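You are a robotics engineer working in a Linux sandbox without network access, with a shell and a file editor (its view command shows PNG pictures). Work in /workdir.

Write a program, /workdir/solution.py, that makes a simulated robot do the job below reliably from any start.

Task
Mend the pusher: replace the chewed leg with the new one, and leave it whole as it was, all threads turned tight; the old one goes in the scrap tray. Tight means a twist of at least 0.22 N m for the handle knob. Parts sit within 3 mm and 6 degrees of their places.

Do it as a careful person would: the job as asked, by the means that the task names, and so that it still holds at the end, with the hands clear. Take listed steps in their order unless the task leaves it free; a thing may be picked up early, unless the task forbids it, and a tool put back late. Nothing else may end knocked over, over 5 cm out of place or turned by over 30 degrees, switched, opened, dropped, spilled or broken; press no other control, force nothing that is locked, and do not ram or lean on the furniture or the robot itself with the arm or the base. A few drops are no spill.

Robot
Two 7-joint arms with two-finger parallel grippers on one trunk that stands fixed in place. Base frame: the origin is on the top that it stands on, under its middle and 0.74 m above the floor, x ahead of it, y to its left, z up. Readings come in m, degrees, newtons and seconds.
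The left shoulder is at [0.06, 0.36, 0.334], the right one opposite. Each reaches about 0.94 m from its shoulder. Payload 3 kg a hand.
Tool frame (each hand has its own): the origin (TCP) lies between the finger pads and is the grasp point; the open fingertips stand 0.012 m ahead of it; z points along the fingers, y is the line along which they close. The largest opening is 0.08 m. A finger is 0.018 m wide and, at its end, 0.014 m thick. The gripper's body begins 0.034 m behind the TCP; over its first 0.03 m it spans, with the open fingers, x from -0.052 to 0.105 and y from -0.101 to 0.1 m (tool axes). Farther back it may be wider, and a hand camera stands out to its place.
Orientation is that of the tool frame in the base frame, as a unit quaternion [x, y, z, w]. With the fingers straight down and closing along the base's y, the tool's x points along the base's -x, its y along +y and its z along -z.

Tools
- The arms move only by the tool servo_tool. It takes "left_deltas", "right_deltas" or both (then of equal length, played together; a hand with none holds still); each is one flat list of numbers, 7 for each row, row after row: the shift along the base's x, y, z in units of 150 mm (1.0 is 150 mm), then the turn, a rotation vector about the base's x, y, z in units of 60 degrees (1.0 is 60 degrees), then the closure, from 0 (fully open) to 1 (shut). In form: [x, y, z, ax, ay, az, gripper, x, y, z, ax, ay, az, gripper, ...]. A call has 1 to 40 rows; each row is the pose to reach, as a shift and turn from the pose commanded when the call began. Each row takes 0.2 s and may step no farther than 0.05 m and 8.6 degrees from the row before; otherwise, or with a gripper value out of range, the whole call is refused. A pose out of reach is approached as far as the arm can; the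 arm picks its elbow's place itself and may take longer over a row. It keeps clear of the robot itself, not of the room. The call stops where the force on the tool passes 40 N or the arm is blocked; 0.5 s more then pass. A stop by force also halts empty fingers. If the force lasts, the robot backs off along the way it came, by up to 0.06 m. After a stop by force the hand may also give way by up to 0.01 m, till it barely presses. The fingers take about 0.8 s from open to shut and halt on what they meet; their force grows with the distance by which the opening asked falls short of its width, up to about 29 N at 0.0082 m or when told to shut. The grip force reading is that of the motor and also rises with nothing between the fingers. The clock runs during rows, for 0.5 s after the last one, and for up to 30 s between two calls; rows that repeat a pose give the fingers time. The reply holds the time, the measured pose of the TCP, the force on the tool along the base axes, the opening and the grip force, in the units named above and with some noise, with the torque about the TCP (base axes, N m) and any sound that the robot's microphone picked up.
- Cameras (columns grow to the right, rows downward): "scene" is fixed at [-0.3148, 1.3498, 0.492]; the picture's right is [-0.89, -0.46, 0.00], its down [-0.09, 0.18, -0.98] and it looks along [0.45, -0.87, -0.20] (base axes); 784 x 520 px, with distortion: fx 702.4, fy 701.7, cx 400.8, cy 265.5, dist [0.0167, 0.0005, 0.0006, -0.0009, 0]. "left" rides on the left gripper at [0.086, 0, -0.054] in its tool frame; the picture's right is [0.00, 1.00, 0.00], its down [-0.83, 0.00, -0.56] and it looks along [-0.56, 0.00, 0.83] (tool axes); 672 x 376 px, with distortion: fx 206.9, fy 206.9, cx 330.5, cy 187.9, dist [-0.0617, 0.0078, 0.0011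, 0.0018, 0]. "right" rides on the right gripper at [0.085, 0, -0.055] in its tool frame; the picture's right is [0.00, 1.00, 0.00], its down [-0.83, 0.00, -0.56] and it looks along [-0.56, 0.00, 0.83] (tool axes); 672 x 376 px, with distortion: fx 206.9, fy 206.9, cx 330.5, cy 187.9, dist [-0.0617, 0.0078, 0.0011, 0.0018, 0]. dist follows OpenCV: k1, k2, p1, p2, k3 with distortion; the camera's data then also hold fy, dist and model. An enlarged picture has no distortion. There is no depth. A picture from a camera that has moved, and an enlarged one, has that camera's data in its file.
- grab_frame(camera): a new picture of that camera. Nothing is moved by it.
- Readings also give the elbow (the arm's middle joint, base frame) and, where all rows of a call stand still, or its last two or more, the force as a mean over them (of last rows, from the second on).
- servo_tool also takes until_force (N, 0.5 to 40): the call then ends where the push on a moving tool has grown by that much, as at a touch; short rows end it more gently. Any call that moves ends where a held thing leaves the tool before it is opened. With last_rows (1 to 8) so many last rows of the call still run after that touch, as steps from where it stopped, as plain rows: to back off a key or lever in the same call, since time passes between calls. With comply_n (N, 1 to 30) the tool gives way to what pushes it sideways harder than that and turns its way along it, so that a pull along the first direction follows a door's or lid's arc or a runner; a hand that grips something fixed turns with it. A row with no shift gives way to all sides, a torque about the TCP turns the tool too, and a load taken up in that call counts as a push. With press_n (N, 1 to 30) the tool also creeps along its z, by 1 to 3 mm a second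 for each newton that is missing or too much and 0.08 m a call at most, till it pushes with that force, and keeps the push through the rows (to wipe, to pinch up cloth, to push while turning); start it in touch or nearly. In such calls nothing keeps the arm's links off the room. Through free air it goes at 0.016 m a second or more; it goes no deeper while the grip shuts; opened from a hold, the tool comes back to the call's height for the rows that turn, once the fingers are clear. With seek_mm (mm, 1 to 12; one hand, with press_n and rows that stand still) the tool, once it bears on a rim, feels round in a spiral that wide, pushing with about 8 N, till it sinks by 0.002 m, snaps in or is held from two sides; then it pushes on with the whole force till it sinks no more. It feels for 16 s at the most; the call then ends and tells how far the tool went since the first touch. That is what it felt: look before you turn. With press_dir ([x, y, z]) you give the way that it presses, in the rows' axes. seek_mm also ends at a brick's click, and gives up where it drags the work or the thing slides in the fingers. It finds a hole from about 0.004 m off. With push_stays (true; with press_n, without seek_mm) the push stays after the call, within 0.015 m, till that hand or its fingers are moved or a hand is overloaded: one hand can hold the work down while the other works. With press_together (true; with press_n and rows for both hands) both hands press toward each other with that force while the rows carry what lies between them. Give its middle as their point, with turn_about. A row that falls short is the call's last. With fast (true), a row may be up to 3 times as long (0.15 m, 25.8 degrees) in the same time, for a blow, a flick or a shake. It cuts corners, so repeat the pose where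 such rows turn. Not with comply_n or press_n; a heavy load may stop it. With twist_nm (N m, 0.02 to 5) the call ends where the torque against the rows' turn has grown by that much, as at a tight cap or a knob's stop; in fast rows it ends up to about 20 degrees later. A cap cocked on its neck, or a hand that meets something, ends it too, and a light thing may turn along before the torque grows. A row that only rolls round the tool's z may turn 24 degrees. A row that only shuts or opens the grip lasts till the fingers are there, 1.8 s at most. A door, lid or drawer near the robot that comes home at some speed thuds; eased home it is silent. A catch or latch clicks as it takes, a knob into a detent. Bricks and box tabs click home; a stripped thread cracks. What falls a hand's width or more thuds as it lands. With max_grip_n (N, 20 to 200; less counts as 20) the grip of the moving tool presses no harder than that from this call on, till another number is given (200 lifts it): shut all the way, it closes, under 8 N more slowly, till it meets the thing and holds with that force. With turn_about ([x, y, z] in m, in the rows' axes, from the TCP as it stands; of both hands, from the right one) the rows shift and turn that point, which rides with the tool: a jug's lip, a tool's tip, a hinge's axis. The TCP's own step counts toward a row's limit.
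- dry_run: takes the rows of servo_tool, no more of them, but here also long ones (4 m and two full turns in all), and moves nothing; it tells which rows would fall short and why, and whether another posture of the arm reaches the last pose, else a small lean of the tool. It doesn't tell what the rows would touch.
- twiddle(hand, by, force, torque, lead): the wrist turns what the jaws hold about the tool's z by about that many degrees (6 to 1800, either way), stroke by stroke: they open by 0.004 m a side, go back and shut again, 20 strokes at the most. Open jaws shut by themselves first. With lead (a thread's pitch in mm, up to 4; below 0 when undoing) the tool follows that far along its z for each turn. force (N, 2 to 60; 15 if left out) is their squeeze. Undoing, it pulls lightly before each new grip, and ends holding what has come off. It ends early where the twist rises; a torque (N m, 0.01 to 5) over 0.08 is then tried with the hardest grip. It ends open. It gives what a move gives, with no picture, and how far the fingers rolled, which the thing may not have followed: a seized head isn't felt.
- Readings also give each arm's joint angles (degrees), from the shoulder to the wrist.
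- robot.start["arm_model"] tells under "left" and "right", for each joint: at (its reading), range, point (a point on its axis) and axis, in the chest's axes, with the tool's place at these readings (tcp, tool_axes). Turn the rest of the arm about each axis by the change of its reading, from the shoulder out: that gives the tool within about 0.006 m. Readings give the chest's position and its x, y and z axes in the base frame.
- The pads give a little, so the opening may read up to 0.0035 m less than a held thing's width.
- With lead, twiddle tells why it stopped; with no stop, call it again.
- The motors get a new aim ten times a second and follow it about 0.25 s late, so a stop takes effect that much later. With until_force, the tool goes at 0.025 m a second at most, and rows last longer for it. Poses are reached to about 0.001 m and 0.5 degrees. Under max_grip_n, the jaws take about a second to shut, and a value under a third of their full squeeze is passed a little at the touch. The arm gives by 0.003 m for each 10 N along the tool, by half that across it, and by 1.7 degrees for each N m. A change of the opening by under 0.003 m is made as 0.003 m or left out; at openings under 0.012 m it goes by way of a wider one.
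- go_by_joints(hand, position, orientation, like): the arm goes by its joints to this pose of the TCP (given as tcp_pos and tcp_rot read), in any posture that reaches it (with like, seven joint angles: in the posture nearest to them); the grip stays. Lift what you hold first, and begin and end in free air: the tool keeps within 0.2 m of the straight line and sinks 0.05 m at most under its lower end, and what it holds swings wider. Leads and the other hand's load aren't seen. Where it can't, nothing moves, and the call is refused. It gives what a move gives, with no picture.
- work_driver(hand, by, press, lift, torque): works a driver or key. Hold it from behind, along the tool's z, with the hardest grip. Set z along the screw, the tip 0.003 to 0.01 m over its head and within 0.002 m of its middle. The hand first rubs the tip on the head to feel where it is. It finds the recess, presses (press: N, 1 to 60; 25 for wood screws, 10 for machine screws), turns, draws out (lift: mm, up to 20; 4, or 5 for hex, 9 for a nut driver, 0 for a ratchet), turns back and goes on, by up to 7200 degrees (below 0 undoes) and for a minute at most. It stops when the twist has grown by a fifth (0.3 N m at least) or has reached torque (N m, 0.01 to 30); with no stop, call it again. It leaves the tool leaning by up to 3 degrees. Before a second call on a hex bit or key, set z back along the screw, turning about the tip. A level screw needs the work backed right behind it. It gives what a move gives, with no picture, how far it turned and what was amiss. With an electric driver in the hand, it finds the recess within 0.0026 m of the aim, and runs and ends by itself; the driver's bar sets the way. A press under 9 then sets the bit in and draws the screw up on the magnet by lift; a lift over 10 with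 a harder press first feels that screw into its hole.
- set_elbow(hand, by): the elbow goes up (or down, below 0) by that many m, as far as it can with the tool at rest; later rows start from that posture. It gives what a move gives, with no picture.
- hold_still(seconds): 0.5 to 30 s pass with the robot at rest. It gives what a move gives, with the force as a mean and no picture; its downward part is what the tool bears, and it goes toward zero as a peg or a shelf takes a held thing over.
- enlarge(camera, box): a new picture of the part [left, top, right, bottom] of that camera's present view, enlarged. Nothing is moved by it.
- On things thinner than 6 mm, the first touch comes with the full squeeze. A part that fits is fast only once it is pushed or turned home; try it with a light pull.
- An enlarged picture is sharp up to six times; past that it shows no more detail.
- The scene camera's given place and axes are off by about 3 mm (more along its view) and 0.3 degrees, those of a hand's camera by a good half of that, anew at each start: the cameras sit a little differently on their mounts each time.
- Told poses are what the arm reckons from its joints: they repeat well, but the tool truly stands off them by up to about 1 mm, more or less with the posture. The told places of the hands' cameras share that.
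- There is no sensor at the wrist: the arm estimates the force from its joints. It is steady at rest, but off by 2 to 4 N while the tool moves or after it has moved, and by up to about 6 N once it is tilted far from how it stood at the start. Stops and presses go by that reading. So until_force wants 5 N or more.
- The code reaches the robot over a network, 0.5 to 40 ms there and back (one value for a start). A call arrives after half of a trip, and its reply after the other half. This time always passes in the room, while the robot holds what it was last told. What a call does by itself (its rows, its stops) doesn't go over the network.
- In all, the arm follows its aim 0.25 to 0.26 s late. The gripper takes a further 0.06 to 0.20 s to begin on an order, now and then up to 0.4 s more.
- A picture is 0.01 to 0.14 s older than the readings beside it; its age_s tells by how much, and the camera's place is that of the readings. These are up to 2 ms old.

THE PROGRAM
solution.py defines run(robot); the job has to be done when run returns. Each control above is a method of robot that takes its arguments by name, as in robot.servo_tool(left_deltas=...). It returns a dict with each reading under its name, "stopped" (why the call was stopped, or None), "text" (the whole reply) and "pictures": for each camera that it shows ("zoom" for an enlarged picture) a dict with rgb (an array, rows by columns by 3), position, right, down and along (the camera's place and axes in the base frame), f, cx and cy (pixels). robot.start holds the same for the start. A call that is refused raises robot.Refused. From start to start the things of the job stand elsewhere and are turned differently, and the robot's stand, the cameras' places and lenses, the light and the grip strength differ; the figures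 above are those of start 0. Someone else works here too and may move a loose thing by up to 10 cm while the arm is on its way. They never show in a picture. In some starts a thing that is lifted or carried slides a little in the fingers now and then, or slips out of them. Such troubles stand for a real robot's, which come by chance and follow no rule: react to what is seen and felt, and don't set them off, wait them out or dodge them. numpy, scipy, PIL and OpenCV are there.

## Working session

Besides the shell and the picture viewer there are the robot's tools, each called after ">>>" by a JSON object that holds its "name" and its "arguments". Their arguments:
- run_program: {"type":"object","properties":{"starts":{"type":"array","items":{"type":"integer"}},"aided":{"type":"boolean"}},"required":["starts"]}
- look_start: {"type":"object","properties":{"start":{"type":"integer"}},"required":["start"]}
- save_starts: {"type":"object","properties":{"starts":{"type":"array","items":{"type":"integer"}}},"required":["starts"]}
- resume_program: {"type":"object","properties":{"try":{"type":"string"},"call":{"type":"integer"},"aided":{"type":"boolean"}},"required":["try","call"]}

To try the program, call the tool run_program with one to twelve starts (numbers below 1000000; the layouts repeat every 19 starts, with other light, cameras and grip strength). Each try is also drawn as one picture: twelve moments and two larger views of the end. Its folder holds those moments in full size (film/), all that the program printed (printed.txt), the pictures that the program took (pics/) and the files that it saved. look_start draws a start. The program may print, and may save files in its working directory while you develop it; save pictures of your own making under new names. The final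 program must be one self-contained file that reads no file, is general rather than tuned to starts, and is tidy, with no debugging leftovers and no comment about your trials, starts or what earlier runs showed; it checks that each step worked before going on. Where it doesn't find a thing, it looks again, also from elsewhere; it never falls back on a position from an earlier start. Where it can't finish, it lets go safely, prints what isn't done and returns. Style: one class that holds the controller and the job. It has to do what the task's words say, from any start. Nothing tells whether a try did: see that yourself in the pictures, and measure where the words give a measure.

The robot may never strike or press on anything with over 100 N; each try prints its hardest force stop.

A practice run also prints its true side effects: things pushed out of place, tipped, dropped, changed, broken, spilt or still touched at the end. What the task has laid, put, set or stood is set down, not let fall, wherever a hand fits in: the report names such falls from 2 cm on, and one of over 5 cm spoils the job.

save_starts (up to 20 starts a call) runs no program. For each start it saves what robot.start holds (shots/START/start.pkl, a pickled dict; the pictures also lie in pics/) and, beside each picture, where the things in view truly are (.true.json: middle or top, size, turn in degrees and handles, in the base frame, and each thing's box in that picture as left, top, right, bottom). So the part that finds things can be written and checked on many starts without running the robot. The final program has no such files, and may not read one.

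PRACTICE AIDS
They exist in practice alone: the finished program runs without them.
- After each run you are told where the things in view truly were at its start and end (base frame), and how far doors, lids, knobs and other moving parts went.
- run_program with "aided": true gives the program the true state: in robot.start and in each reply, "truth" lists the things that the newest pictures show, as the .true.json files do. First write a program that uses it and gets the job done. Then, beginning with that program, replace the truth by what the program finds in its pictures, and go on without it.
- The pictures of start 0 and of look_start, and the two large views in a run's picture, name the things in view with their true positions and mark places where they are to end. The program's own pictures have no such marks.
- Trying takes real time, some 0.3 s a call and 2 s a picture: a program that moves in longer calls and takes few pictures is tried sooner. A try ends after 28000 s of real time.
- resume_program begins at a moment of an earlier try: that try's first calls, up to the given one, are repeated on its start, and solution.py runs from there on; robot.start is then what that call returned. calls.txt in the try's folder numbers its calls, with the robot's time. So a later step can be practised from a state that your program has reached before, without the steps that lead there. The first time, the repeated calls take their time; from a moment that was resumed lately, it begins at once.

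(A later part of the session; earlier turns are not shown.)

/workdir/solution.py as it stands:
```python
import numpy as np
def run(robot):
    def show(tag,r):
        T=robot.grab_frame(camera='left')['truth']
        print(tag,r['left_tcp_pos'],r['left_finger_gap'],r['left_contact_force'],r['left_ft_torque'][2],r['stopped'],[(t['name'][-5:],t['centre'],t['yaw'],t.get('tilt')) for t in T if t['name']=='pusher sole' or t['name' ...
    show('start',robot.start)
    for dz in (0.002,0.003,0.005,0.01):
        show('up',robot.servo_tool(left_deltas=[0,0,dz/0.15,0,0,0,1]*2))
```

View /workdir/tmp/s.png

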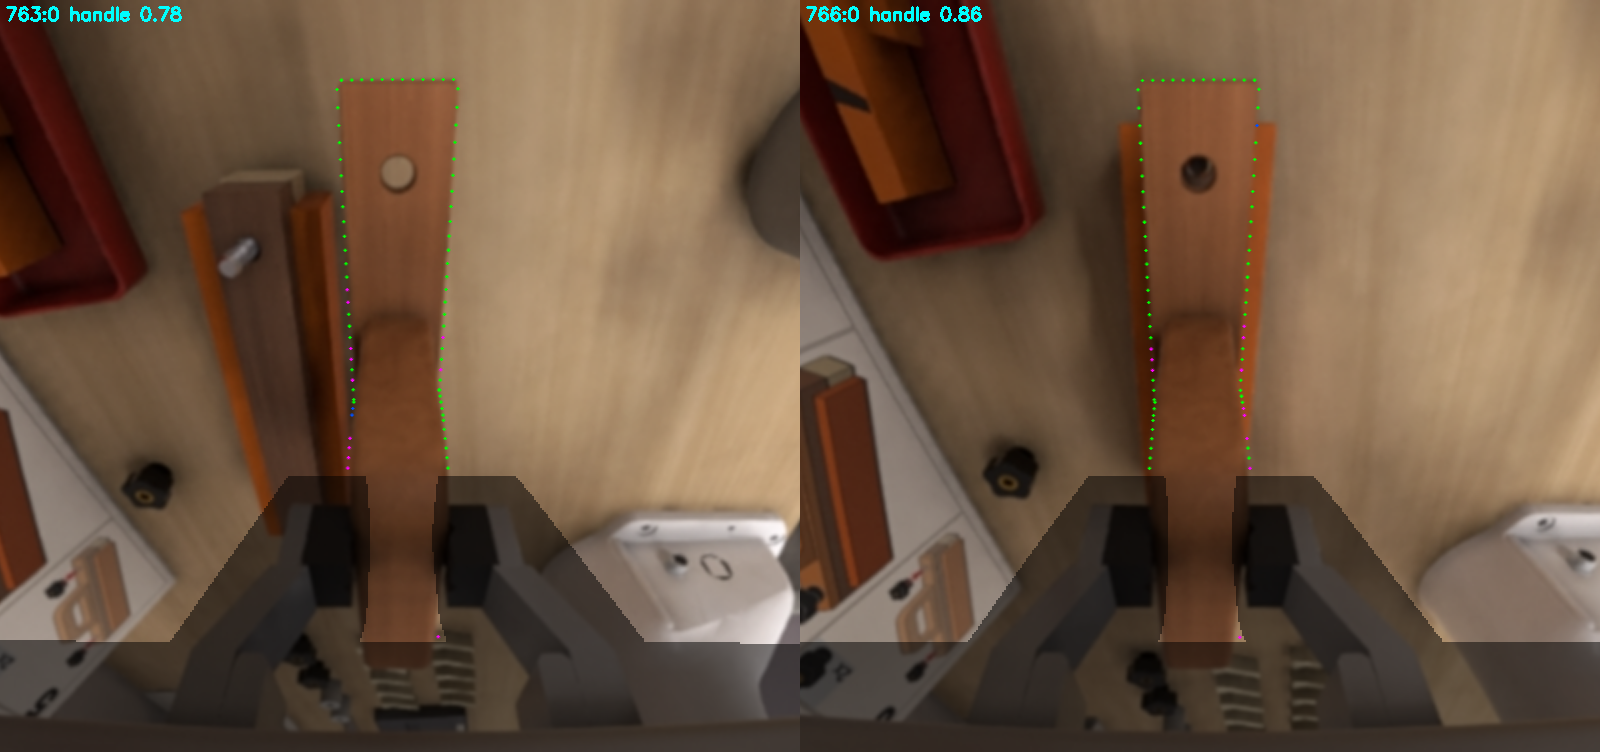

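```bash
cd /workdir && wc -l src/*.py && cat build.sh && cat ed.py && cat src/a_geom.py
```

```text
  207 src/a_geom.py
  238 src/b_vision.py
 1274 src/c_job.py
   90 src/dev.py
 1809 total
#!/bin/bash
# build.sh [dev]: assemble solution.py
cd /workdir; cat src/a_geom.py src/b_vision.py src/c_job.py > solution.py
[ "$1" = dev ] && cat src/dev.py >> solution.py
python -c "import solution" && wc -l solution.py
def sub(s,a,b):
    assert s.count(a)==1,(s.count(a),a); return s.replace(a,b)
def cut(s,a,b,new):
    assert s.count(a)==1,(s.count(a),a)
    i=s.index(a); j=s.index(b,i); return s[:i]+new+s[j:]
"""Mend the pusher: swap its chewed leg for the new one and screw it together again."""

from contextlib import suppress
from itertools import product
from types import SimpleNamespace

import cv2
import numpy as np
from scipy import ndimage
from scipy.spatial import ConvexHull
from scipy.spatial.transform import Rotation

HANDS = ("left", "right")
OTHER = {"left": "right", "right": "left"}
SIDE = {"left": 1, "right": -1}
DOWN = np.diag([1.0, -1.0, -1.0, 1.0])  # turns an upright frame into a tool with its fingers down

# Colours, as bounds on log(red / green), log(green / blue), log(red) and the first less the
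# second, each against the table's; and how gently a colour's likeness fades at its bounds.
TABLE, ORANGE, LIGHT_WOOD, DARK_WOOD, BLACK, RED, GREY, BRASS = range(8)
COLOURS = np.array([
    [(-0.09, -0.12, -1.3, -9.00), (0.12, 0.16, 9.0, 0.07)],
    [(0.33, 0.22, -1.4, -9.00), (0.80, 9.00, 9.0, 9.00)],
    [(0.13, -0.06, -1.1, 0.00), (0.42, 0.36, 9.0, 9.00)],
    [(0.01, -0.22, -1.7, 0.07), (0.45, 0.22, 9.0, 9.00)],
    [(-9.00, -9.00, -9.0, -9.00), (0.08, 0.02, -0.6, 9.00)],
    [(0.42, -9.00, -9.0, -9.00), (9.00, 0.08, 9.0, 9.00)],
    [(-9.00, -9.00, -0.9, -9.00), (0.02, -0.10, 9.0, 9.00)],
    [(-0.14, 0.05, -0.9, -9.00), (0.25, 9.00, 9.0, 9.00)]], np.float32)
FADE = np.array([0.06, 0.1, 0.3, 0.06], np.float32)

# Maps of the table are indexed [x, y].
CELL = 0.005
MAP_X, MAP_Y = np.arange(-0.2, 0.85, CELL), np.arange(-0.8, 0.8, CELL)
GRID = np.stack(np.meshgrid(MAP_X, MAP_Y, [0.0], indexing="ij"), axis=-1)[:, :, 0]


def frame(x=0.0, y=0.0, z=0.0, yaw=0.0):
    """The 4 x 4 pose at (x, y, z), turned by yaw degrees about the vertical; or an array of them."""
    x, y, z, yaw = np.broadcast_arrays(x, y, z, np.radians(yaw))
    pose = np.zeros(x.shape + (4, 4)) + np.eye(4)
    pose[..., :3, 3] = np.stack([x, y, z], axis=-1)
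    pose[..., 0, 0] = pose[..., 1, 1] = np.cos(yaw)
    pose[..., 1, 0], pose[..., 0, 1] = np.sin(yaw), -np.sin(yaw)
    return pose


def nudge(step):
    """The pose that shifts by step[:3] and turns by the rotation vector step[3:]."""
    pose = np.eye(4)
    pose[:3, :3] = Rotation.from_rotvec(step[3:]).as_matrix()
    pose[:3, 3] = step[:3]
    return pose


def offset(origin, pose):
    """The step that leads from origin to pose, in the axes of origin."""
    between = np.linalg.inv(origin) @ pose
    return np.r_[between[:3, 3], Rotation.from_matrix(between[:3, :3]).as_rotvec()]


def carry(pose, points):
    return points @ pose[:3, :3].T + pose[:3, 3]


def azimuth(vector):
    return np.degrees(np.arctan2(vector[..., 1], vector[..., 0]))


def heading(pose):
    return azimuth(pose[..., :3, 0])


def tilt(pose):
    return np.degrees(np.arccos(np.clip(pose[2, 2], -1, 1)))


def rolled(degrees):
    return nudge([0, 0, 0, np.radians(degrees), 0, 0])


def wrap(angle, low=-180.0):
    return (angle - low) % 360 + low


def solid(corners, colour):
    """A convex piece, from its corners in mm: its face planes, and spots along its edges."""
    corners = np.array(corners, float) / 1000
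    hull = ConvexHull(corners)
    spots, ways = [], []
    for face, neighbours in enumerate(hull.neighbors):
        for other in neighbours:
            if other > face and hull.equations[face, :3] @ hull.equations[other, :3] < 0.99999:
                a, b = corners[np.intersect1d(hull.simplices[face], hull.simplices[other])]
                length = np.linalg.norm(b - a)
                count = int(np.ceil(length / (0.004 if length > 0.05 else 0.0025)))
                spots += [a + (b - a) * (i + 0.5) / count for i in range(count)]
                ways += [(b - a) / length] * count
    return SimpleNamespace(corners=corners, planes=np.unique(hull.equations.round(7), axis=0),
                           spots=np.array(spots), ways=np.array(ways), colour=colour)


def prism(outline, bottom, top, colour):
    return solid([(x, y, z) for x, y in outline for z in (bottom, top)], colour)


def block(xs, ys, zs, colour):
    return prism([(x, y) for x in xs for y in ys], *zs, colour)


def circle(x, y, radius, sides=12):
    radius *= 2 / (1 + np.cos(np.pi / sides))
    return [(x + radius * np.cos(a), y + radius * np.sin(a))
            for a in np.arange(sides) * 2 * np.pi / sides]


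def finger_shape(gap):
    """The hand in its tool frame, a little oversize, with the fingers this far apart."""
    inner = 500 * gap - 2
    fingers = [solid([(x, side * (inner + y), z) for x in (-12, 12)
                      for y, z in ((0, 14), (18, 14), (18, -8), (0, -8))]
                     + [(x, side * (inner + y), -36) for x in (-14, 14) for y in (8, 34)], GREY)
               for side in (-1, 1)]
    return fingers + [block((-40, 24), (-105, 105), (-50, -31), GREY)]


# Each part stands on z = 0 of its own frame, with x along its length. Sizes are in mm.
LEG = ([block((-110, 110), (-6.5, 6.5), (2, 43), ORANGE),
        block((-105, 105), (-4, 4), (0, 2), BLACK)]
       + [prism([(x - 8, 6.4), (x + 8, 6.4), (x + 11, 16.3), (x - 11, 16.3)], 8, 28.1, ORANGE)
          for x in (-45, 45)])
CHEWED_LEG = LEG + [solid([(x, y, z) for y in (-6.7, -6.4) for x, z in (
    (-99, 2), (-99, 15), (-80, 21), (-30, 25), (30, 26), (58, 22), (85, 15), (85, 2))], BLACK)]
SOLE = ([block((-120, 120), (-16, 16), (0, 28), TABLE)]
        + [solid([(*xy, z) for radius, z in ((3.8, 46), (3.8, 76), (2.8, 77))
                  for xy in circle(x, 0, radius)], GREY) for x in (-98, 98)])
RISER = [block((-119.8, 119.8), (-15, 15), (0, 26), DARK_WOOD)]
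HANDLE = [block((-119.8, 119.8), (-15, 15), (0, 10), LIGHT_WOOD)] + [
    solid([(x, y, z) for x, z in outline for y in (-10.5, 10.5)], LIGHT_WOOD) for outline in (
        [(-50.5, 54), (-46, 68), (-34, 75.5), (34, 75.5), (46, 68), (50.5, 54)],
        [(-54, 9), (-50.5, 55), (-35, 55), (-38, 9)],
        [(54, 9), (50.5, 55), (35, 55), (38, 9)],
        [(-50, 9), (-50, 21), (50, 21), (50, 9)])]
KNOB = [prism(circle(0, 0, 10.3), 0.3, 12, BLACK),
        *(prism(circle(0, 0, 6.1), z, z + 0.5, BRASS) for z in (0, 24.5))] + [
    prism([(r * np.cos(np.radians(lobe + a)), r * np.sin(np.radians(lobe + a)))
           for r, a in ((0, 0), (13.7, -36), (17, -8), (17.4, 0), (17, 8), (13.7, 36))],
          11, 24.3, BLACK) for lobe in range(0, 360, 72)]
TRAY = [block((-132, 132), (-40, 40), (0, 4), RED)] + [
    prism([(sx * x, sy * y) for x, y in outline for sx in xs for sy in ys], 0, 30, RED)
    for side in (-1, 1) for outline, xs, ys in (
        ([(132, 39.5), (128.5, 42.5)], (-1, 1), [side]),
        ([(135, 36), (133, 40.5), (132, 40.5)], [side], (-1, 1)))]

SHAPES = {"sole": SOLE, "good leg": LEG, "old leg": CHEWED_LEG, "new leg": LEG, "riser": RISER,
          "handle": HANDLE, "first knob": KNOB, "second knob": KNOB, "tray": TRAY}
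# Where each part belongs, in the frame of the sole.
SEATS = {"sole": frame(), "good leg": frame(y=0.0225, yaw=180), "old leg": frame(y=-0.0225),
         "new leg": frame(y=-0.0225), "riser": frame(z=0.028), "handle": frame(z=0.054),
         "first knob": frame(x=-0.098, z=0.064), "second knob": frame(x=0.098, z=0.064)}


def spots_on(shape):
    return np.vstack([piece.spots for piece in shape])


def grounded(shape, pose):
    """The pose at the height where the shape just touches the table."""
    return frame(z=-min(carry(pose, piece.corners)[:, 2].min() for piece in shape)) @ pose


def within(shape, points, margin):
    return np.any([(points @ piece.planes[:, :3].T + piece.planes[:, 3]).max(axis=1) < margin
                   for piece in shape], axis=0)


def cast(scene, origins, rays):
    """For each ray: how far off it first meets a (shape, pose) of the scene, and what colour."""
    depth, colour = np.full(len(rays), np.inf), np.full(len(rays), TABLE)
    for shape, pose in scene:
        start, way = carry(np.linalg.inv(pose), origins), rays @ pose[:3, :3]
        for piece in shape:
            rate = way @ piece.planes[:, :3].T + 1e-12
            reach = -(start @ piece.planes[:, :3].T + piece.planes[:, 3]) / rate
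            enter = np.where(rate < 0, reach, -np.inf).max(axis=1)
            leave = np.where(rate > 0, reach, np.inf).min(axis=1)
            first = (0 < enter) & (enter < leave) & (enter < depth)
            depth[first], colour[first] = enter[first], piece.colour
    return depth, colour


def project(view, points):
    """The pixels of points in a view; what lies behind or far beside it lands off the picture."""
    seen = (points - view.camera[:3, 3]) @ view.camera[:3, :3]
    x, y = np.moveaxis(seen[..., :2] / np.maximum(seen[..., 2:], 1e-4), -1, 0).clip(-2.5, 2.5)
    k1, k2, p1, p2, k3 = view.distortion
    r = x * x + y * y
    gain = 1 + r * (k1 + r * (k2 + r * k3))
    bent = np.stack([x * gain + 2 * p1 * x * y + p2 * (r + 2 * x * x),
                     y * gain + 2 * p2 * x * y + p1 * (r + 2 * y * y)], axis=-1)
    return bent * view.focus + view.centre


def sample(image, pixels):
    """The image's values at a 2-d array of pixels; zero off the picture."""
    return cv2.remap(image, pixels.astype(np.float32), None, cv2.INTER_LINEAR)
```

```bash
cd /workdir && sed -n 1,520p src/c_job.py
```

```text
KNOBS = ("first knob", "second knob")
BARS = ("riser", "handle")
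LEGS = ("old leg", "new leg")
# How each thing is taken: the TCP's height over its foot and offsets along it, its width between
# the pads, the jaws' opening, and the height over its seat from which it is put in.
GRIPS = {
    "sole": SimpleNamespace(z=0.12, offsets=(0.0,), width=0.022, opening=0.05, entry=0.0),
    "handle": SimpleNamespace(z=0.066, offsets=(0.027,), width=0.022, opening=0.05, entry=0.03),
    "riser": SimpleNamespace(z=0.029, offsets=(0.034,), width=0.03, opening=0.05, entry=0.056),
    **dict.fromkeys(LEGS, SimpleNamespace(
        z=0.0435, offsets=(0.022, 0.045, 0.065, 0.085), width=0.013, opening=0.031, entry=0.035)),
    **dict.fromkeys(KNOBS, SimpleNamespace(
        z=0.026, offsets=(0.0,), width=0.033, opening=0.046, entry=0.02))}
# The turns about its length, in degrees, in which a bar can rest on the bare table.
RESTS = {"handle": (0, 94, 180), "riser": (0, 90), **dict.fromkeys(LEGS, (0, 90, -90, 180))}
WORKPLACE = ((-0.06, -0.55), (0.7, 0.5))  # corners of the part of the table that is searched

# Leeway of a fit along and about a thing's own axes, in m and radians.
STANDING = (0.02, 0.02, 0.0007, 0.002, 0.002, 0.3)
IN_HAND = (0.004, 0.0007, 0.002, 0.005, 0.03, 0.005)
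KNOB_IN_HAND = (0.003, 0.003, 0.001, 0.005, 0.005, 0.5)
SEATED = (0.002, 0.002, 0.004, 0.002, 0.02, 0.02)
KNOB_SEATED = (0.0005, 0.0005, 0.005, 0.002, 0.002, 0.5)
FALLEN = (0.01, 0.01, 0.01, 0.3, 0.3, 0.4)
MOUNT = (0.0015, 0.0015, 0.0015, 0.003, 0.003, 0.003)
SURE, LIKELY = 0.5, 0.33  # shares of a thing's edges that a picture has to bear out

PITCH = 0.00125
THREAD = 2150  # degrees from a knob's seat to the end of its thread
SWING = 54  # degrees that the hand can turn each way before its body meets the handle
TURNING_HEIGHT = 0.0225  # of the TCP over a knob's foot: the pads cover its whole head
LEANS = (-35, 55)  # degrees that the hand can lean with its fingertips on the table
TIGHT = 0.45  # N m, with the margin that the coarse torque reading calls for

# Points on a hand's body, camera and wrist in its tool frame; and these with the fingertips.
BODY = np.array([(x, y, -0.034) for x in (-0.025, 0, 0.025) for y in np.linspace(-0.1, 0.1, 11)]
                + [(x, y, -0.045) for x in (-0.052, 0.06, 0.09) for y in (-0.018, 0.018)]
                + [(0.105, y, -0.058) for y in (-0.018, 0.018)]
                + [(x, y, -0.1) for x in (-0.03, 0.03) for y in np.linspace(-0.1, 0.1, 7)]
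                + [(*xy, z) for xy in circle(0, 0, 0.07, 8) for z in (-0.13, -0.19)])
UNDERSIDE = np.vstack([BODY, [(0, y, 0.012) for y in np.linspace(-0.036, 0.036, 7)]])


def hand_points(opening):
    """The underside of a hand whose fingers stand this far apart."""
    return np.vstack([BODY, [(x, side * (opening / 2 + y), z) for x in (-0.009, 0.009) for side in (-1, 1)
                             for y, z in ((0, 0.012), (0.014, 0.012), (0.017, -0.01), (0.028, -0.03))]])


def grip_on(name, yaw, along):
    """The tool's pose in the frame of a thing that it takes."""
    return frame(yaw=yaw) @ frame(x=along, z=GRIPS[name].z) @ DOWN


def grip_across(name, roll, along, depth=0.012):
    """A frame for taking a bar from so many degrees round from its top, and its width there."""
    spots = spots_on(SHAPES[name])
    _, ys, zs = carry(rolled(roll), spots[abs(spots[:, 0] - along) < 0.011]).T
    z = max(zs.max() - depth, (zs.min() + zs.max()) / 2 + 0.004)
    ys = ys[zs > z - 0.013]
    return rolled(-roll) @ frame(along, (ys.min() + ys.max()) / 2, z), np.ptp(ys)


def toppled(roll):
    """Whether a bar that is rolled by this much lies flat on its side or on its top."""
    return abs(roll) > 45 and abs((roll + 45) % 90 - 45) < 20


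def lookalikes(name, pose):
    """All poses in which a part looks as it does in this one."""
    turns = [frame(), frame(yaw=180)] if name in BARS else [frame()]
    if name == "riser":
        turns += [turn @ frame(z=0.026) @ rolled(180) for turn in turns]
    return [pose @ turn for turn in turns]


def upright(pose):
    return frame(*pose[:2, 3], 0, heading(pose))


def levelled(tool):
    return frame(*tool[:3, 3], heading(tool)) @ DOWN


def leaning(degrees):
    """A tool with its fingers down that leans about its closing line, camera up."""
    return DOWN @ nudge([0, 0, 0, 0, np.radians(degrees), 0])


def roll_of(up):
    """By how many degrees a direction in a bar's frame lies round its length from its top."""
    return np.degrees(np.arctan2(up[1], up[2]))


def righted(local):
    """The cost and pose of a held knob at the hand's best lean: upright, or else on its side."""
    poses = [leaning(lean) @ local for lean in np.linspace(*LEANS, 19)]
    costs = np.interp([tilt(pose) for pose in poses], (0, 20, 30, 90, 105, 180), (0, 3, 13, 8, 12, 14))
    return costs.min(), poses[costs.argmin()]


def fallen_grips(name, pose):
    """Tool poses for taking a part as it lies, each with the width there and a cost."""
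    if name in KNOBS:
        head, top = carry(pose, np.array([0, 0, 0.018])), pose[:3, 2]
        for yaw, lean in product(azimuth(top) + np.arange(0, 360, 30), np.linspace(*LEANS, 7)):
            tool = frame(*head, yaw) @ leaning(lean)
            if abs(top @ tool[:3, 1]) < 0.3:
                yield tool, GRIPS[name].width, righted(np.linalg.inv(tool) @ pose)[0] + 0.01 * abs(lean)
        return
    roll = roll_of(pose[2])
    for along, depth, camera in product(np.arange(-0.09, 0.091, 0.015), (0.012, 0), (1, -1)):
        place, width = grip_across(name, roll, along, depth)
        grip = place @ frame(yaw=90 - 90 * camera) @ DOWN
        if width < 0.062 and not within(SHAPES[name], carry(grip, BODY), 0.008).any():
            # A bar that has to change hands is taken by an end, with the camera outward.
            cost = 30 * abs(along * camera - 0.02)
            if toppled(roll):
                cost = (6 + cost) * (along * camera < 0.08)
            yield pose @ grip, width, cost + 1.5 * (depth == 0)


def raised(pose, height):
    return frame(z=height) @ pose


def helix(pose, degrees, step, pitch):
    """Poses that turn a downward tool counterclockwise from above, rising by pitch each turn."""
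    turns = np.linspace(0, degrees, int(np.ceil(abs(degrees) / step)) + 1)[1:]
    return [pose @ frame(z=-pitch * turn / 360, yaw=-turn) for turn in turns]


def heights_under(heights, poses, points):
    """By how much a height map stands above the points, at each of the poses."""
    world = points @ np.swapaxes(poses[:, :3, :3], 1, 2) + poses[:, None, :3, 3]
    i = np.clip(np.round((world[..., 0] - MAP_X[0]) / CELL), 0, len(MAP_X) - 1).astype(int)
    j = np.clip(np.round((world[..., 1] - MAP_Y[0]) / CELL), 0, len(MAP_Y) - 1).astype(int)
    return heights[i, j] - world[..., 2]


def widened(heights, margin):
    size = 2 * round(margin / CELL) + 1
    return cv2.dilate(heights, cv2.getStructuringElement(cv2.MORPH_ELLIPSE, (size, size)))


def crowding(heights, poses, points):
    """A cost for each pose: 10 or more where the points would touch, less where they come near."""
    cost = np.zeros(len(poses))
    for margin, weight in ((0.005, 10), (0.015, 1.5), (0.03, 0.3)):
        hits = heights_under(widened(heights, margin), poses, points) > 0.003
        cost += weight * (hits.any(axis=1) + 3 * hits.mean(axis=1))
    return cost


def cheapest_path(first, last, cost):
    """Close-set (x, y, angle) from first to last, bowed so that cost(paths) comes out least."""
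    def paths(bows, count):
        share = np.linspace(0, 1, count)[:, None]
        return first + share * (last - first) + np.sin(np.pi * share * (1, 2, 3)) @ bows

    noise = np.random.default_rng(0).standard_normal((7, 150, 3, 3))
    elite, spread = np.zeros((1, 3, 3)), np.outer((1, 0.5, 0.3), (0.13, 0.13, 40))
    for draw in noise * np.linspace(0.2, 1.4, 150)[:, None, None]:
        trials = np.concatenate([elite, elite.mean(axis=0) + spread * draw])
        elite = trials[np.argsort(cost(paths(trials, 40)))[:12]]
        spread = 0.3 * spread + elite.std(axis=0)
    return paths(elite[0], 120)


class PusherMender:
    """Takes the pusher apart, swaps its leg and puts it together again, one hand at a time."""

    def __init__(self, robot):
        self.robot = robot
        self.state = robot.start
        self.base = {h: np.array(robot.start["arm_model"][h]["point"][0][:2]) for h in HANDS}
        self.aim = {hand: self.tool(hand) for hand in HANDS}
        self.opening = dict.fromkeys(HANDS, 0.08)
        self.mount = dict.fromkeys(HANDS, np.eye(4))
        self.parked = set()
        self.hand = "left"
        # Each known thing rests on a holder (None for the table, a hand, or the sole) at a pose.
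        self.holder, self.local = {}, {}
        self.taken = np.eye(4)  # the load's pose in the tool frame when the fingers closed
        self.width = 0.0  # and their gap
        self.unwound = dict.fromkeys(KNOBS, 0.0)  # degrees from the seat
        self.axis = np.zeros(2)  # where the hand turns a knob
        self.home = []  # the pusher's own place, once it has been moved from there
        self.lost = set()  # things that may not be where, or stand as, they are thought to
        self.setbacks = []  # the hands that met them, in the present step
        self.bare = np.zeros(GRID.shape[:2], bool)
        self.clutter = np.zeros(GRID.shape[:2], np.float32)

    # ---- What is where

    def tool(self, hand):
        pose = frame(*self.state[hand + "_tcp_pos"])
        pose[:3, :3] = Rotation.from_quat(self.state[hand + "_tcp_rot"]).as_matrix()
        return pose

    def reading(self, name):
        return self.state[f"{self.hand}_{name}"]

    def pose(self, name):
        if name is None:
            return np.eye(4)
        if name in HANDS:
            return self.tool(name)
        return self.pose(self.holder[name]) @ self.local[name]

    def put(self, name, holder, pose):
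        self.holder[name], self.local[name] = holder, np.linalg.inv(self.pose(holder)) @ pose

    def held(self):
        return next((name for name in self.holder if self.holder[name] == self.hand), None)

    def root(self, name):
        return "sole" if self.holder[name] == "sole" else name

    def group(self, name):
        return [name] + [part for part in self.holder if self.holder[part] == name]

    def model(self, name):
        """A thing and what rides on it, as (shape, pose) in its own frame."""
        return [(SHAPES[part], np.eye(4) if part == name else self.local[part])
                for part in self.group(name)]

    def scene(self, without=()):
        return [(SHAPES[name], self.pose(name)) for name in self.holder if name not in without]

    def footprint(self, name, rest=np.eye(4)):
        """Points all over the underside of a thing that has this pose."""
        boxes = [carry(rest @ pose, piece.corners) for shape, pose in self.model(name) for piece in shape]
        bottom, points = min(corners[:, 2].min() for corners in boxes), []
        for corners in boxes:
            xs, ys = (np.linspace(a, b, int((b - a) / 0.016) + 2)
                      for a, b in zip(corners.min(axis=0)[:2], corners.max(axis=0)))
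            points += [(x, y, bottom) for x in xs for y in ys]
        points = np.array(points)
        outermost = points[np.argsort(-np.linalg.norm((points - points.mean(axis=0)) * (0.1, 1, 0), axis=1))]
        return outermost[np.unique(np.round(outermost / 0.012), axis=0, return_index=True)[1]]

    def heights(self, without=(), robot=True):
        """A height map of all that stands on the table."""
        heights = self.clutter.copy()
        for shape, pose in self.scene([*without, *(self.group(self.held()) if self.held() else ())]):
            for piece in shape:
                corners = carry(pose, piece.corners)
                cells = np.round((corners[:, 1::-1] - (MAP_Y[0], MAP_X[0])) / CELL).astype(np.int32)
                heights = np.maximum(heights, cv2.fillConvexPoly(
                    np.zeros_like(heights), cv2.convexHull(cells), corners[:, 2].max()))
        return np.where(robot & self.robot_cells(0), np.float32(0.6), heights)

    def robot_cells(self, margin):
        """The map's cells under the arms' feet and the post between them."""
        discs = [(self.base[hand], 0.095) for hand in HANDS] + [((0, 0), 0.055)]
        return np.any([np.linalg.norm(GRID[..., :2] - centre, axis=-1) < radius + margin
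                       for centre, radius in discs], axis=0)

    # ---- Moving

    def bearing(self, hand, xy):
        return azimuth(self.base[hand] - xy)

    def wrist(self, hand, poses):
        """The last joint's angle at tool poses with the fingers down."""
        return wrap(SIDE[hand] * (heading(poses) - self.bearing(hand, poses[..., :2, 3])), -225)

    def with_wrist(self, hand, x, y, z, wrist):
        bearing = self.bearing(hand, np.stack([x, y], axis=-1))
        return frame(x, y, z, bearing + SIDE[hand] * wrist) @ DOWN

    def strain(self, hand, poses):
        """A cost for each tool pose: 10 or more where the arm is at or past its limits."""
        wrists = poses[:, :2, 3] - 0.2 * poses[:, :2, 2]
        reach, other, post = (np.linalg.norm(wrists - centre, axis=1)
                              for centre in (self.base[hand], self.base[OTHER[hand]], 0))
        outward = ((wrists - self.base[hand]) * poses[:, :2, 2]).sum(axis=1) / reach
        return (np.interp(reach, (0, 0.265, 0.28, 0.3, 0.34, 0.38, 0.42, 0.68, 0.75, 0.79, 1.2),
                          (99, 30, 9, 4, 2.5, 0.8, 0, 0.3, 2, 30, 99))
                + np.interp(other, (0, 0.17, 0.21, 0.25, 0.3), (99, 30, 4, 1, 0))
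                + np.interp(post, (0, 0.1, 0.125, 0.17, 0.22), (99, 30, 3, 0.7, 0))
                + np.interp(outward, (0.05, 0.25, 0.5), (0, 4, 20))
                + np.interp(poses[:, 0, 3], (-0.3, 0, 0.07), (99, 10, 0))
                + np.interp(self.wrist(hand, poses), (-208, -198, -175, 75, 105, 117),
                            (30, 1.5, 0, 0, 1.5, 30)))

    def rows_along(self, path, start, goal, step):
        """Poses along a path, a servo row apart, whose lean goes over from start's to goal's."""
        moves = np.diff(path, axis=0)
        cost = np.maximum(np.linalg.norm(moves[:, :3], axis=1) / step, abs(moves[:, 3]) / 7.8)
        leans = [offset(levelled(end), end) for end in (start, goal)]
        cost = np.r_[0, np.cumsum(cost + 1e-6)]
        count = int(np.ceil(cost[-1] + np.degrees(np.linalg.norm(leans[1] - leans[0])) / 3))
        return [frame(*(np.interp(share * cost[-1], cost, axis) for axis in path.T)) @ DOWN
                @ nudge(leans[0] + share * (leans[1] - leans[0]))
                for share in np.arange(1, count + 1) / count]

    def straight(self, start, goal, step=0.04):
        turn = wrap(heading(goal) - heading(start))
        path = np.array([[*start[:3, 3], heading(start)], [*goal[:3, 3], heading(start) + turn]])
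        return self.rows_along(path, start, goal, step)

    def route(self, start, goal, load=None, grip=None):
        """Poses from start to goal, round or over what is in the way; a load is carried low."""
        hand, points, floor = self.hand, UNDERSIDE, min(0.16, max(start[2, 3], goal[2, 3]))
        if load:
            points = np.vstack([points, carry(DOWN, self.footprint(load, DOWN @ np.linalg.inv(grip)))])
        points = np.unique(np.vstack([carry(np.linalg.inv(levelled(end)) @ end, points).round(3)
                                      for end in (start, goal)]), axis=0)
        floor = points[:, 2].max() if load else floor
        heights = self.heights(self.group(load) if load else (), robot=False)
        wide, robot = widened(heights, 0.02), np.float32(self.robot_cells(0.01))

        def lay_out(paths):
            poses = self.with_wrist(hand, *paths[..., :2].reshape(-1, 2).T, 0, paths[..., 2].ravel())
            yaw = np.unwrap(heading(poses).reshape(paths.shape[:-1]), period=360)
            steps = np.hypot(np.linalg.norm(np.diff(paths[..., :2], axis=-2), axis=-1),
                             0.002 * np.diff(yaw))
            return poses, yaw, steps

        def cost(paths):
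            poses, yaw, steps = lay_out(paths)
            climb = np.maximum(heights_under(wide, poses, points).max(axis=1) - floor, 0)
            bumps = (heights_under(robot, poses, points) > 0.5).sum(axis=1)
            rate = 1 + self.strain(hand, poses) + (40 if load else 5) * climb + 4 * bumps
            rate = rate.reshape(yaw.shape)
            return ((rate[:, 1:] + rate[:, :-1]) * steps).sum(axis=1) + 99 * (
                abs(paths[..., 2] + 45).max(axis=1) > 170)

        path = cheapest_path(*(np.r_[end[:2, 3], self.wrist(hand, end)] for end in (start, goal)), cost)
        poses, yaw, steps = lay_out(path)
        way = np.r_[0, np.cumsum(steps)]
        need = np.where(np.minimum(way, way[-1] - way) < 0.03,
                        *(heights_under(level, poses, points).max(axis=1) + margin
                          for level, margin in ((widened(heights, 0.005), 0.008), (wide, 0.016))))
        need = np.maximum(need, floor)
        need[[0, -1]] = np.maximum(need[[0, -1]], (start[2, 3], goal[2, 3]))
        z = (need - (1.2 if load else 0.6) * abs(way[:, None] - way)).max(axis=1)
        path = np.vstack([[*start[:3, 3], yaw[0]], np.column_stack([path[:, :2], z, yaw]),
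                          [*goal[:3, 3], yaw[-1]]])
        return self.rows_along(path, start, goal, 0.03 if load else 0.045)

    def deltas(self, poses, openings):
        aim, rows, turn = self.aim[self.hand], [], np.zeros(3)
        for pose, opening in zip(poses, openings):
            short = Rotation.from_matrix(pose[:3, :3] @ aim[:3, :3].T).as_rotvec(degrees=True)
            long = short * (1 - 360 / max(np.linalg.norm(short), 1e-9))
            turn = min((short, long), key=lambda way: np.linalg.norm(way - turn) - 1e-3 * (way is short))
            rows += [*(pose[:3, 3] - aim[:3, 3]) / 0.15, *turn / 60, 1 - opening / 0.08]
        return {self.hand + "_deltas": [float(value) for value in rows]}

    def reachable(self, poses):
        poses = poses[::-int(np.ceil(len(poses) / 40))][::-1]
        try:
            reply = self.robot.dry_run(**self.deltas(poses, [0.05] * len(poses)))
        except self.robot.Refused:
            return False
        return "fall short" not in reply["text"]

    def servo(self, poses, openings=None, **options):
        """Run the working hand through poses. True if a stop asked for in options ended that."""
        hand, load = self.hand, self.held()
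        openings = openings or [self.opening[hand]] * len(poses)
        self.parked.discard(hand)
        for first in range(0, len(poses), 40):
            rows = slice(first, first + 40)
            self.state = self.robot.servo_tool(**self.deltas(poses[rows], openings[rows]), **options)
            self.opening[hand] = openings[rows][-1]
            aim, tool = poses[rows][-1], self.tool(hand)
            error = offset(aim, tool)
            astray = np.linalg.norm(error[:3]) > 0.004 or np.linalg.norm(error[3:]) > 0.05
            known = not (astray or self.state["stopped"] or "press_n" in options)
            self.aim[hand] = aim @ nudge(0.25 * error) if known else tool
            if load and (self.reading("finger_gap") < self.width - 0.0055
                         or "left the tool" in (self.state["stopped"] or "")):
                self.put(load, None, upright(self.pose(load)))
                self.lost.add(load)
                raise RuntimeError(f"the {load} slipped out of the fingers")
            if options and self.state["stopped"]:
                return True
            if not known and not options:
                raise RuntimeError(f"the {hand} hand was stopped: {self.state['stopped']}")
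        return False

    def move(self, goal, step=0.04, **options):
        return self.servo(self.straight(self.aim[self.hand], goal, step), **options)

    def travel(self, goal):
        load = self.held()
        poses = self.route(self.aim[self.hand], goal, load, load and np.linalg.inv(self.local[load]))
        if not self.reachable(poses):
            raise RuntimeError(f"the {self.hand} hand has no way to {goal[:3, 3].round(2)}")
        self.servo(poses)

    def set_jaws(self, opening):
        self.servo([self.aim[self.hand]], [opening])

    def use(self, hand):
        """Make this the working hand, with the other one out of its way."""
        self.hand = OTHER[hand]
        self.park()
        self.hand = hand

    def park(self):
        if self.hand not in self.parked:
            x, y = self.base[self.hand] + (0.22, SIDE[self.hand] * 0.43)
            self.rise(0.2)
            self.travel(self.with_wrist(self.hand, x, y, 0.4, -45))
            self.parked.add(self.hand)

    def rise(self, height):
        aim = self.aim[self.hand]
        if aim[2, 3] < height:
            self.move(raised(aim, height - aim[2, 3]))

    def untwist(self):
        """With the tool at rest in free air, bring a strayed elbow or wrist back into line."""
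        hand, aim, joints = self.hand, self.aim[self.hand], self.reading("joint angles")
        if abs(joints[2]) > 25 or abs(joints[4]) > 100:
            like = [-SIDE[hand] * wrap(self.bearing(hand, aim[:2, 3]) + 180),
                    joints[1] * np.cos(np.radians(joints[2])), 0, joints[3], 0,
                    joints[5] * np.cos(np.radians(joints[4])), self.wrist(hand, aim)]
            with suppress(self.robot.Refused):
                self.state = self.robot.go_by_joints(
                    hand=hand, position=aim[:3, 3].tolist(), like=[float(angle) for angle in like],
                    orientation=Rotation.from_matrix(aim[:3, :3]).as_quat().tolist())
                self.aim[hand] = self.tool(hand)

    # ---- Looking

    def look(self):
        picture = self.robot.grab_frame(camera=self.hand)["pictures"][self.hand]
        return make_view(picture, self.tool(self.hand), self.reading("finger_gap"),
                         self.mount[self.hand])

    def best_fit(self, views, name, guesses, slack, reaches):
        """Fit a thing from each guess; gives the best pose and how well it is borne out."""
        scene, others = self.model(name), self.scene(self.group(name))
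        return max((fit(views, scene, others, guess, slack, reaches)[:2] for guess in guesses),
                   key=lambda result: result[1])

    def variants(self, name, pose):
        """The turns of a pose that only a close fit can tell apart."""
        if name in KNOBS:
            return [pose @ frame(yaw=yaw) for yaw in (0, 24, -24)]
        return [pose, pose @ frame(yaw=180)] if name in LEGS else [pose]

    def places(self, views, name, rest, radius, count):
        """Where a thing that rests on the table like this may be, this far round where it was."""
        last = self.pose(name)
        others = self.scene(self.group(name))
        low, high = (np.clip(last[:2, 3].clip(*WORKPLACE) + side, *WORKPLACE) for side in (-radius, radius))
        yaws = heading(last) + (np.arange(-36, 36, 18) if name in KNOBS else np.arange(-90, 90, 5))
        return search([masked(view, others, 1) for view in views],
                      [(shape, rest @ seat) for shape, seat in self.model(name)], low, high, yaws, count)

    def seek(self, views, name, radius):
        """Search the views for a thing that stands on the table."""
        guesses = [guess for place in self.places(views, name, frame(), radius, 3)
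                   for guess in self.variants(name, place)]
        pose, support = self.best_fit(views, name, guesses, STANDING, (9, 5, 3, 2))
        if support > LIKELY:
            self.put(name, None, pose)
        return support > LIKELY

    def refit(self, name, views):
        """Follow a standing thing that may have shifted a little; False if it is not seen there."""
        last = upright(self.pose(name))
        pose, support = self.best_fit(views, name, self.variants(name, last), STANDING, (8, 4, 2, 2))
        seen = support > np.interp(self.shift(name, last, pose), (0.004, 0.012), (LIKELY, SURE))
        if seen:
            self.put(name, None, pose)
        return seen

    def find(self, name, view, leeway=0.015):
        """Bring a standing thing's pose up to date; it is a setback if the thing has moved far."""
        last = upright(self.pose(name))
        if not self.refit(name, [view]) and not self.seek([view], name, 0.12):
            self.lost.add(name)
            raise RuntimeError(f"the {name} is out of sight")
        if self.shift(name, last, self.pose(name)) > leeway:
            raise RuntimeError(f"the {name} is not where it was")

    def shift(self, name, before, after):
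        """How far a thing's farthest moved point has gone between two standing poses."""
        step = offset(before, after)
        return np.linalg.norm(step[:2]) + (0 if name in KNOBS else 0.1 * abs(step[5]))

    def locate(self, views, name, radius):
        """Search the views for a part that may lie anyhow, this far round where it was."""
        last, others, shape = self.pose(name), self.scene([name]), SHAPES[name]
        spots = spots_on(shape)
        middle = spots[:, 2].max() / 2
        ground = widened(self.heights([name], robot=False), 0.005)
        room = np.float32(self.bare & ~self.robot_cells(0))
        ceiling = room * (widened(ground, 0.03) + (0.04 if name in KNOBS else 0.09))
        ceiling *= np.linalg.norm(GRID[..., :2] - last[:2, 3], axis=-1) < radius
        seat = self.pose("sole") @ SEATS[name] @ frame(z=0.008 * (name in KNOBS))

        def merit(pose, support):
            """A fit's support, less for floating, sinking in or lying among other things."""
            if self.seated(name, pose):
                return support + 0.1
            points = carry(pose, spots)
            hover = -heights_under(ground, pose[None], spots).max()
            overlap = sum(within(other, carry(np.linalg.inv(at), points), -0.003).mean()
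                          for other, at in others)
            among = (heights_under(room, upright(pose)[None], spots * (1, 0, 0)) == 0).mean()
            return support - 50 * max(hover - 0.002, -0.002 - points[:, 2].min(), 0) - overlap - among

        fits = [self.best_fit(views, name, self.variants(name, guess)[:3 if name in KNOBS else 1],
                              FALLEN, (7, 4, 3, 2))
                for guess in [seat] + search_fallen(views, shape, others, ceiling)]
        for rest in [grounded(shape, rolled(roll) @ frame(z=-middle)) for roll in RESTS.get(name, ())]:
            for place in self.places(views, name, rest, radius, 2):
                for guess in self.variants(name, place):
                    pose, support, _ = fit(views, [(shape, rest)], others, guess, STANDING, (9, 5, 3, 2))
                    fits.append((pose @ rest, support + 0.1))
```

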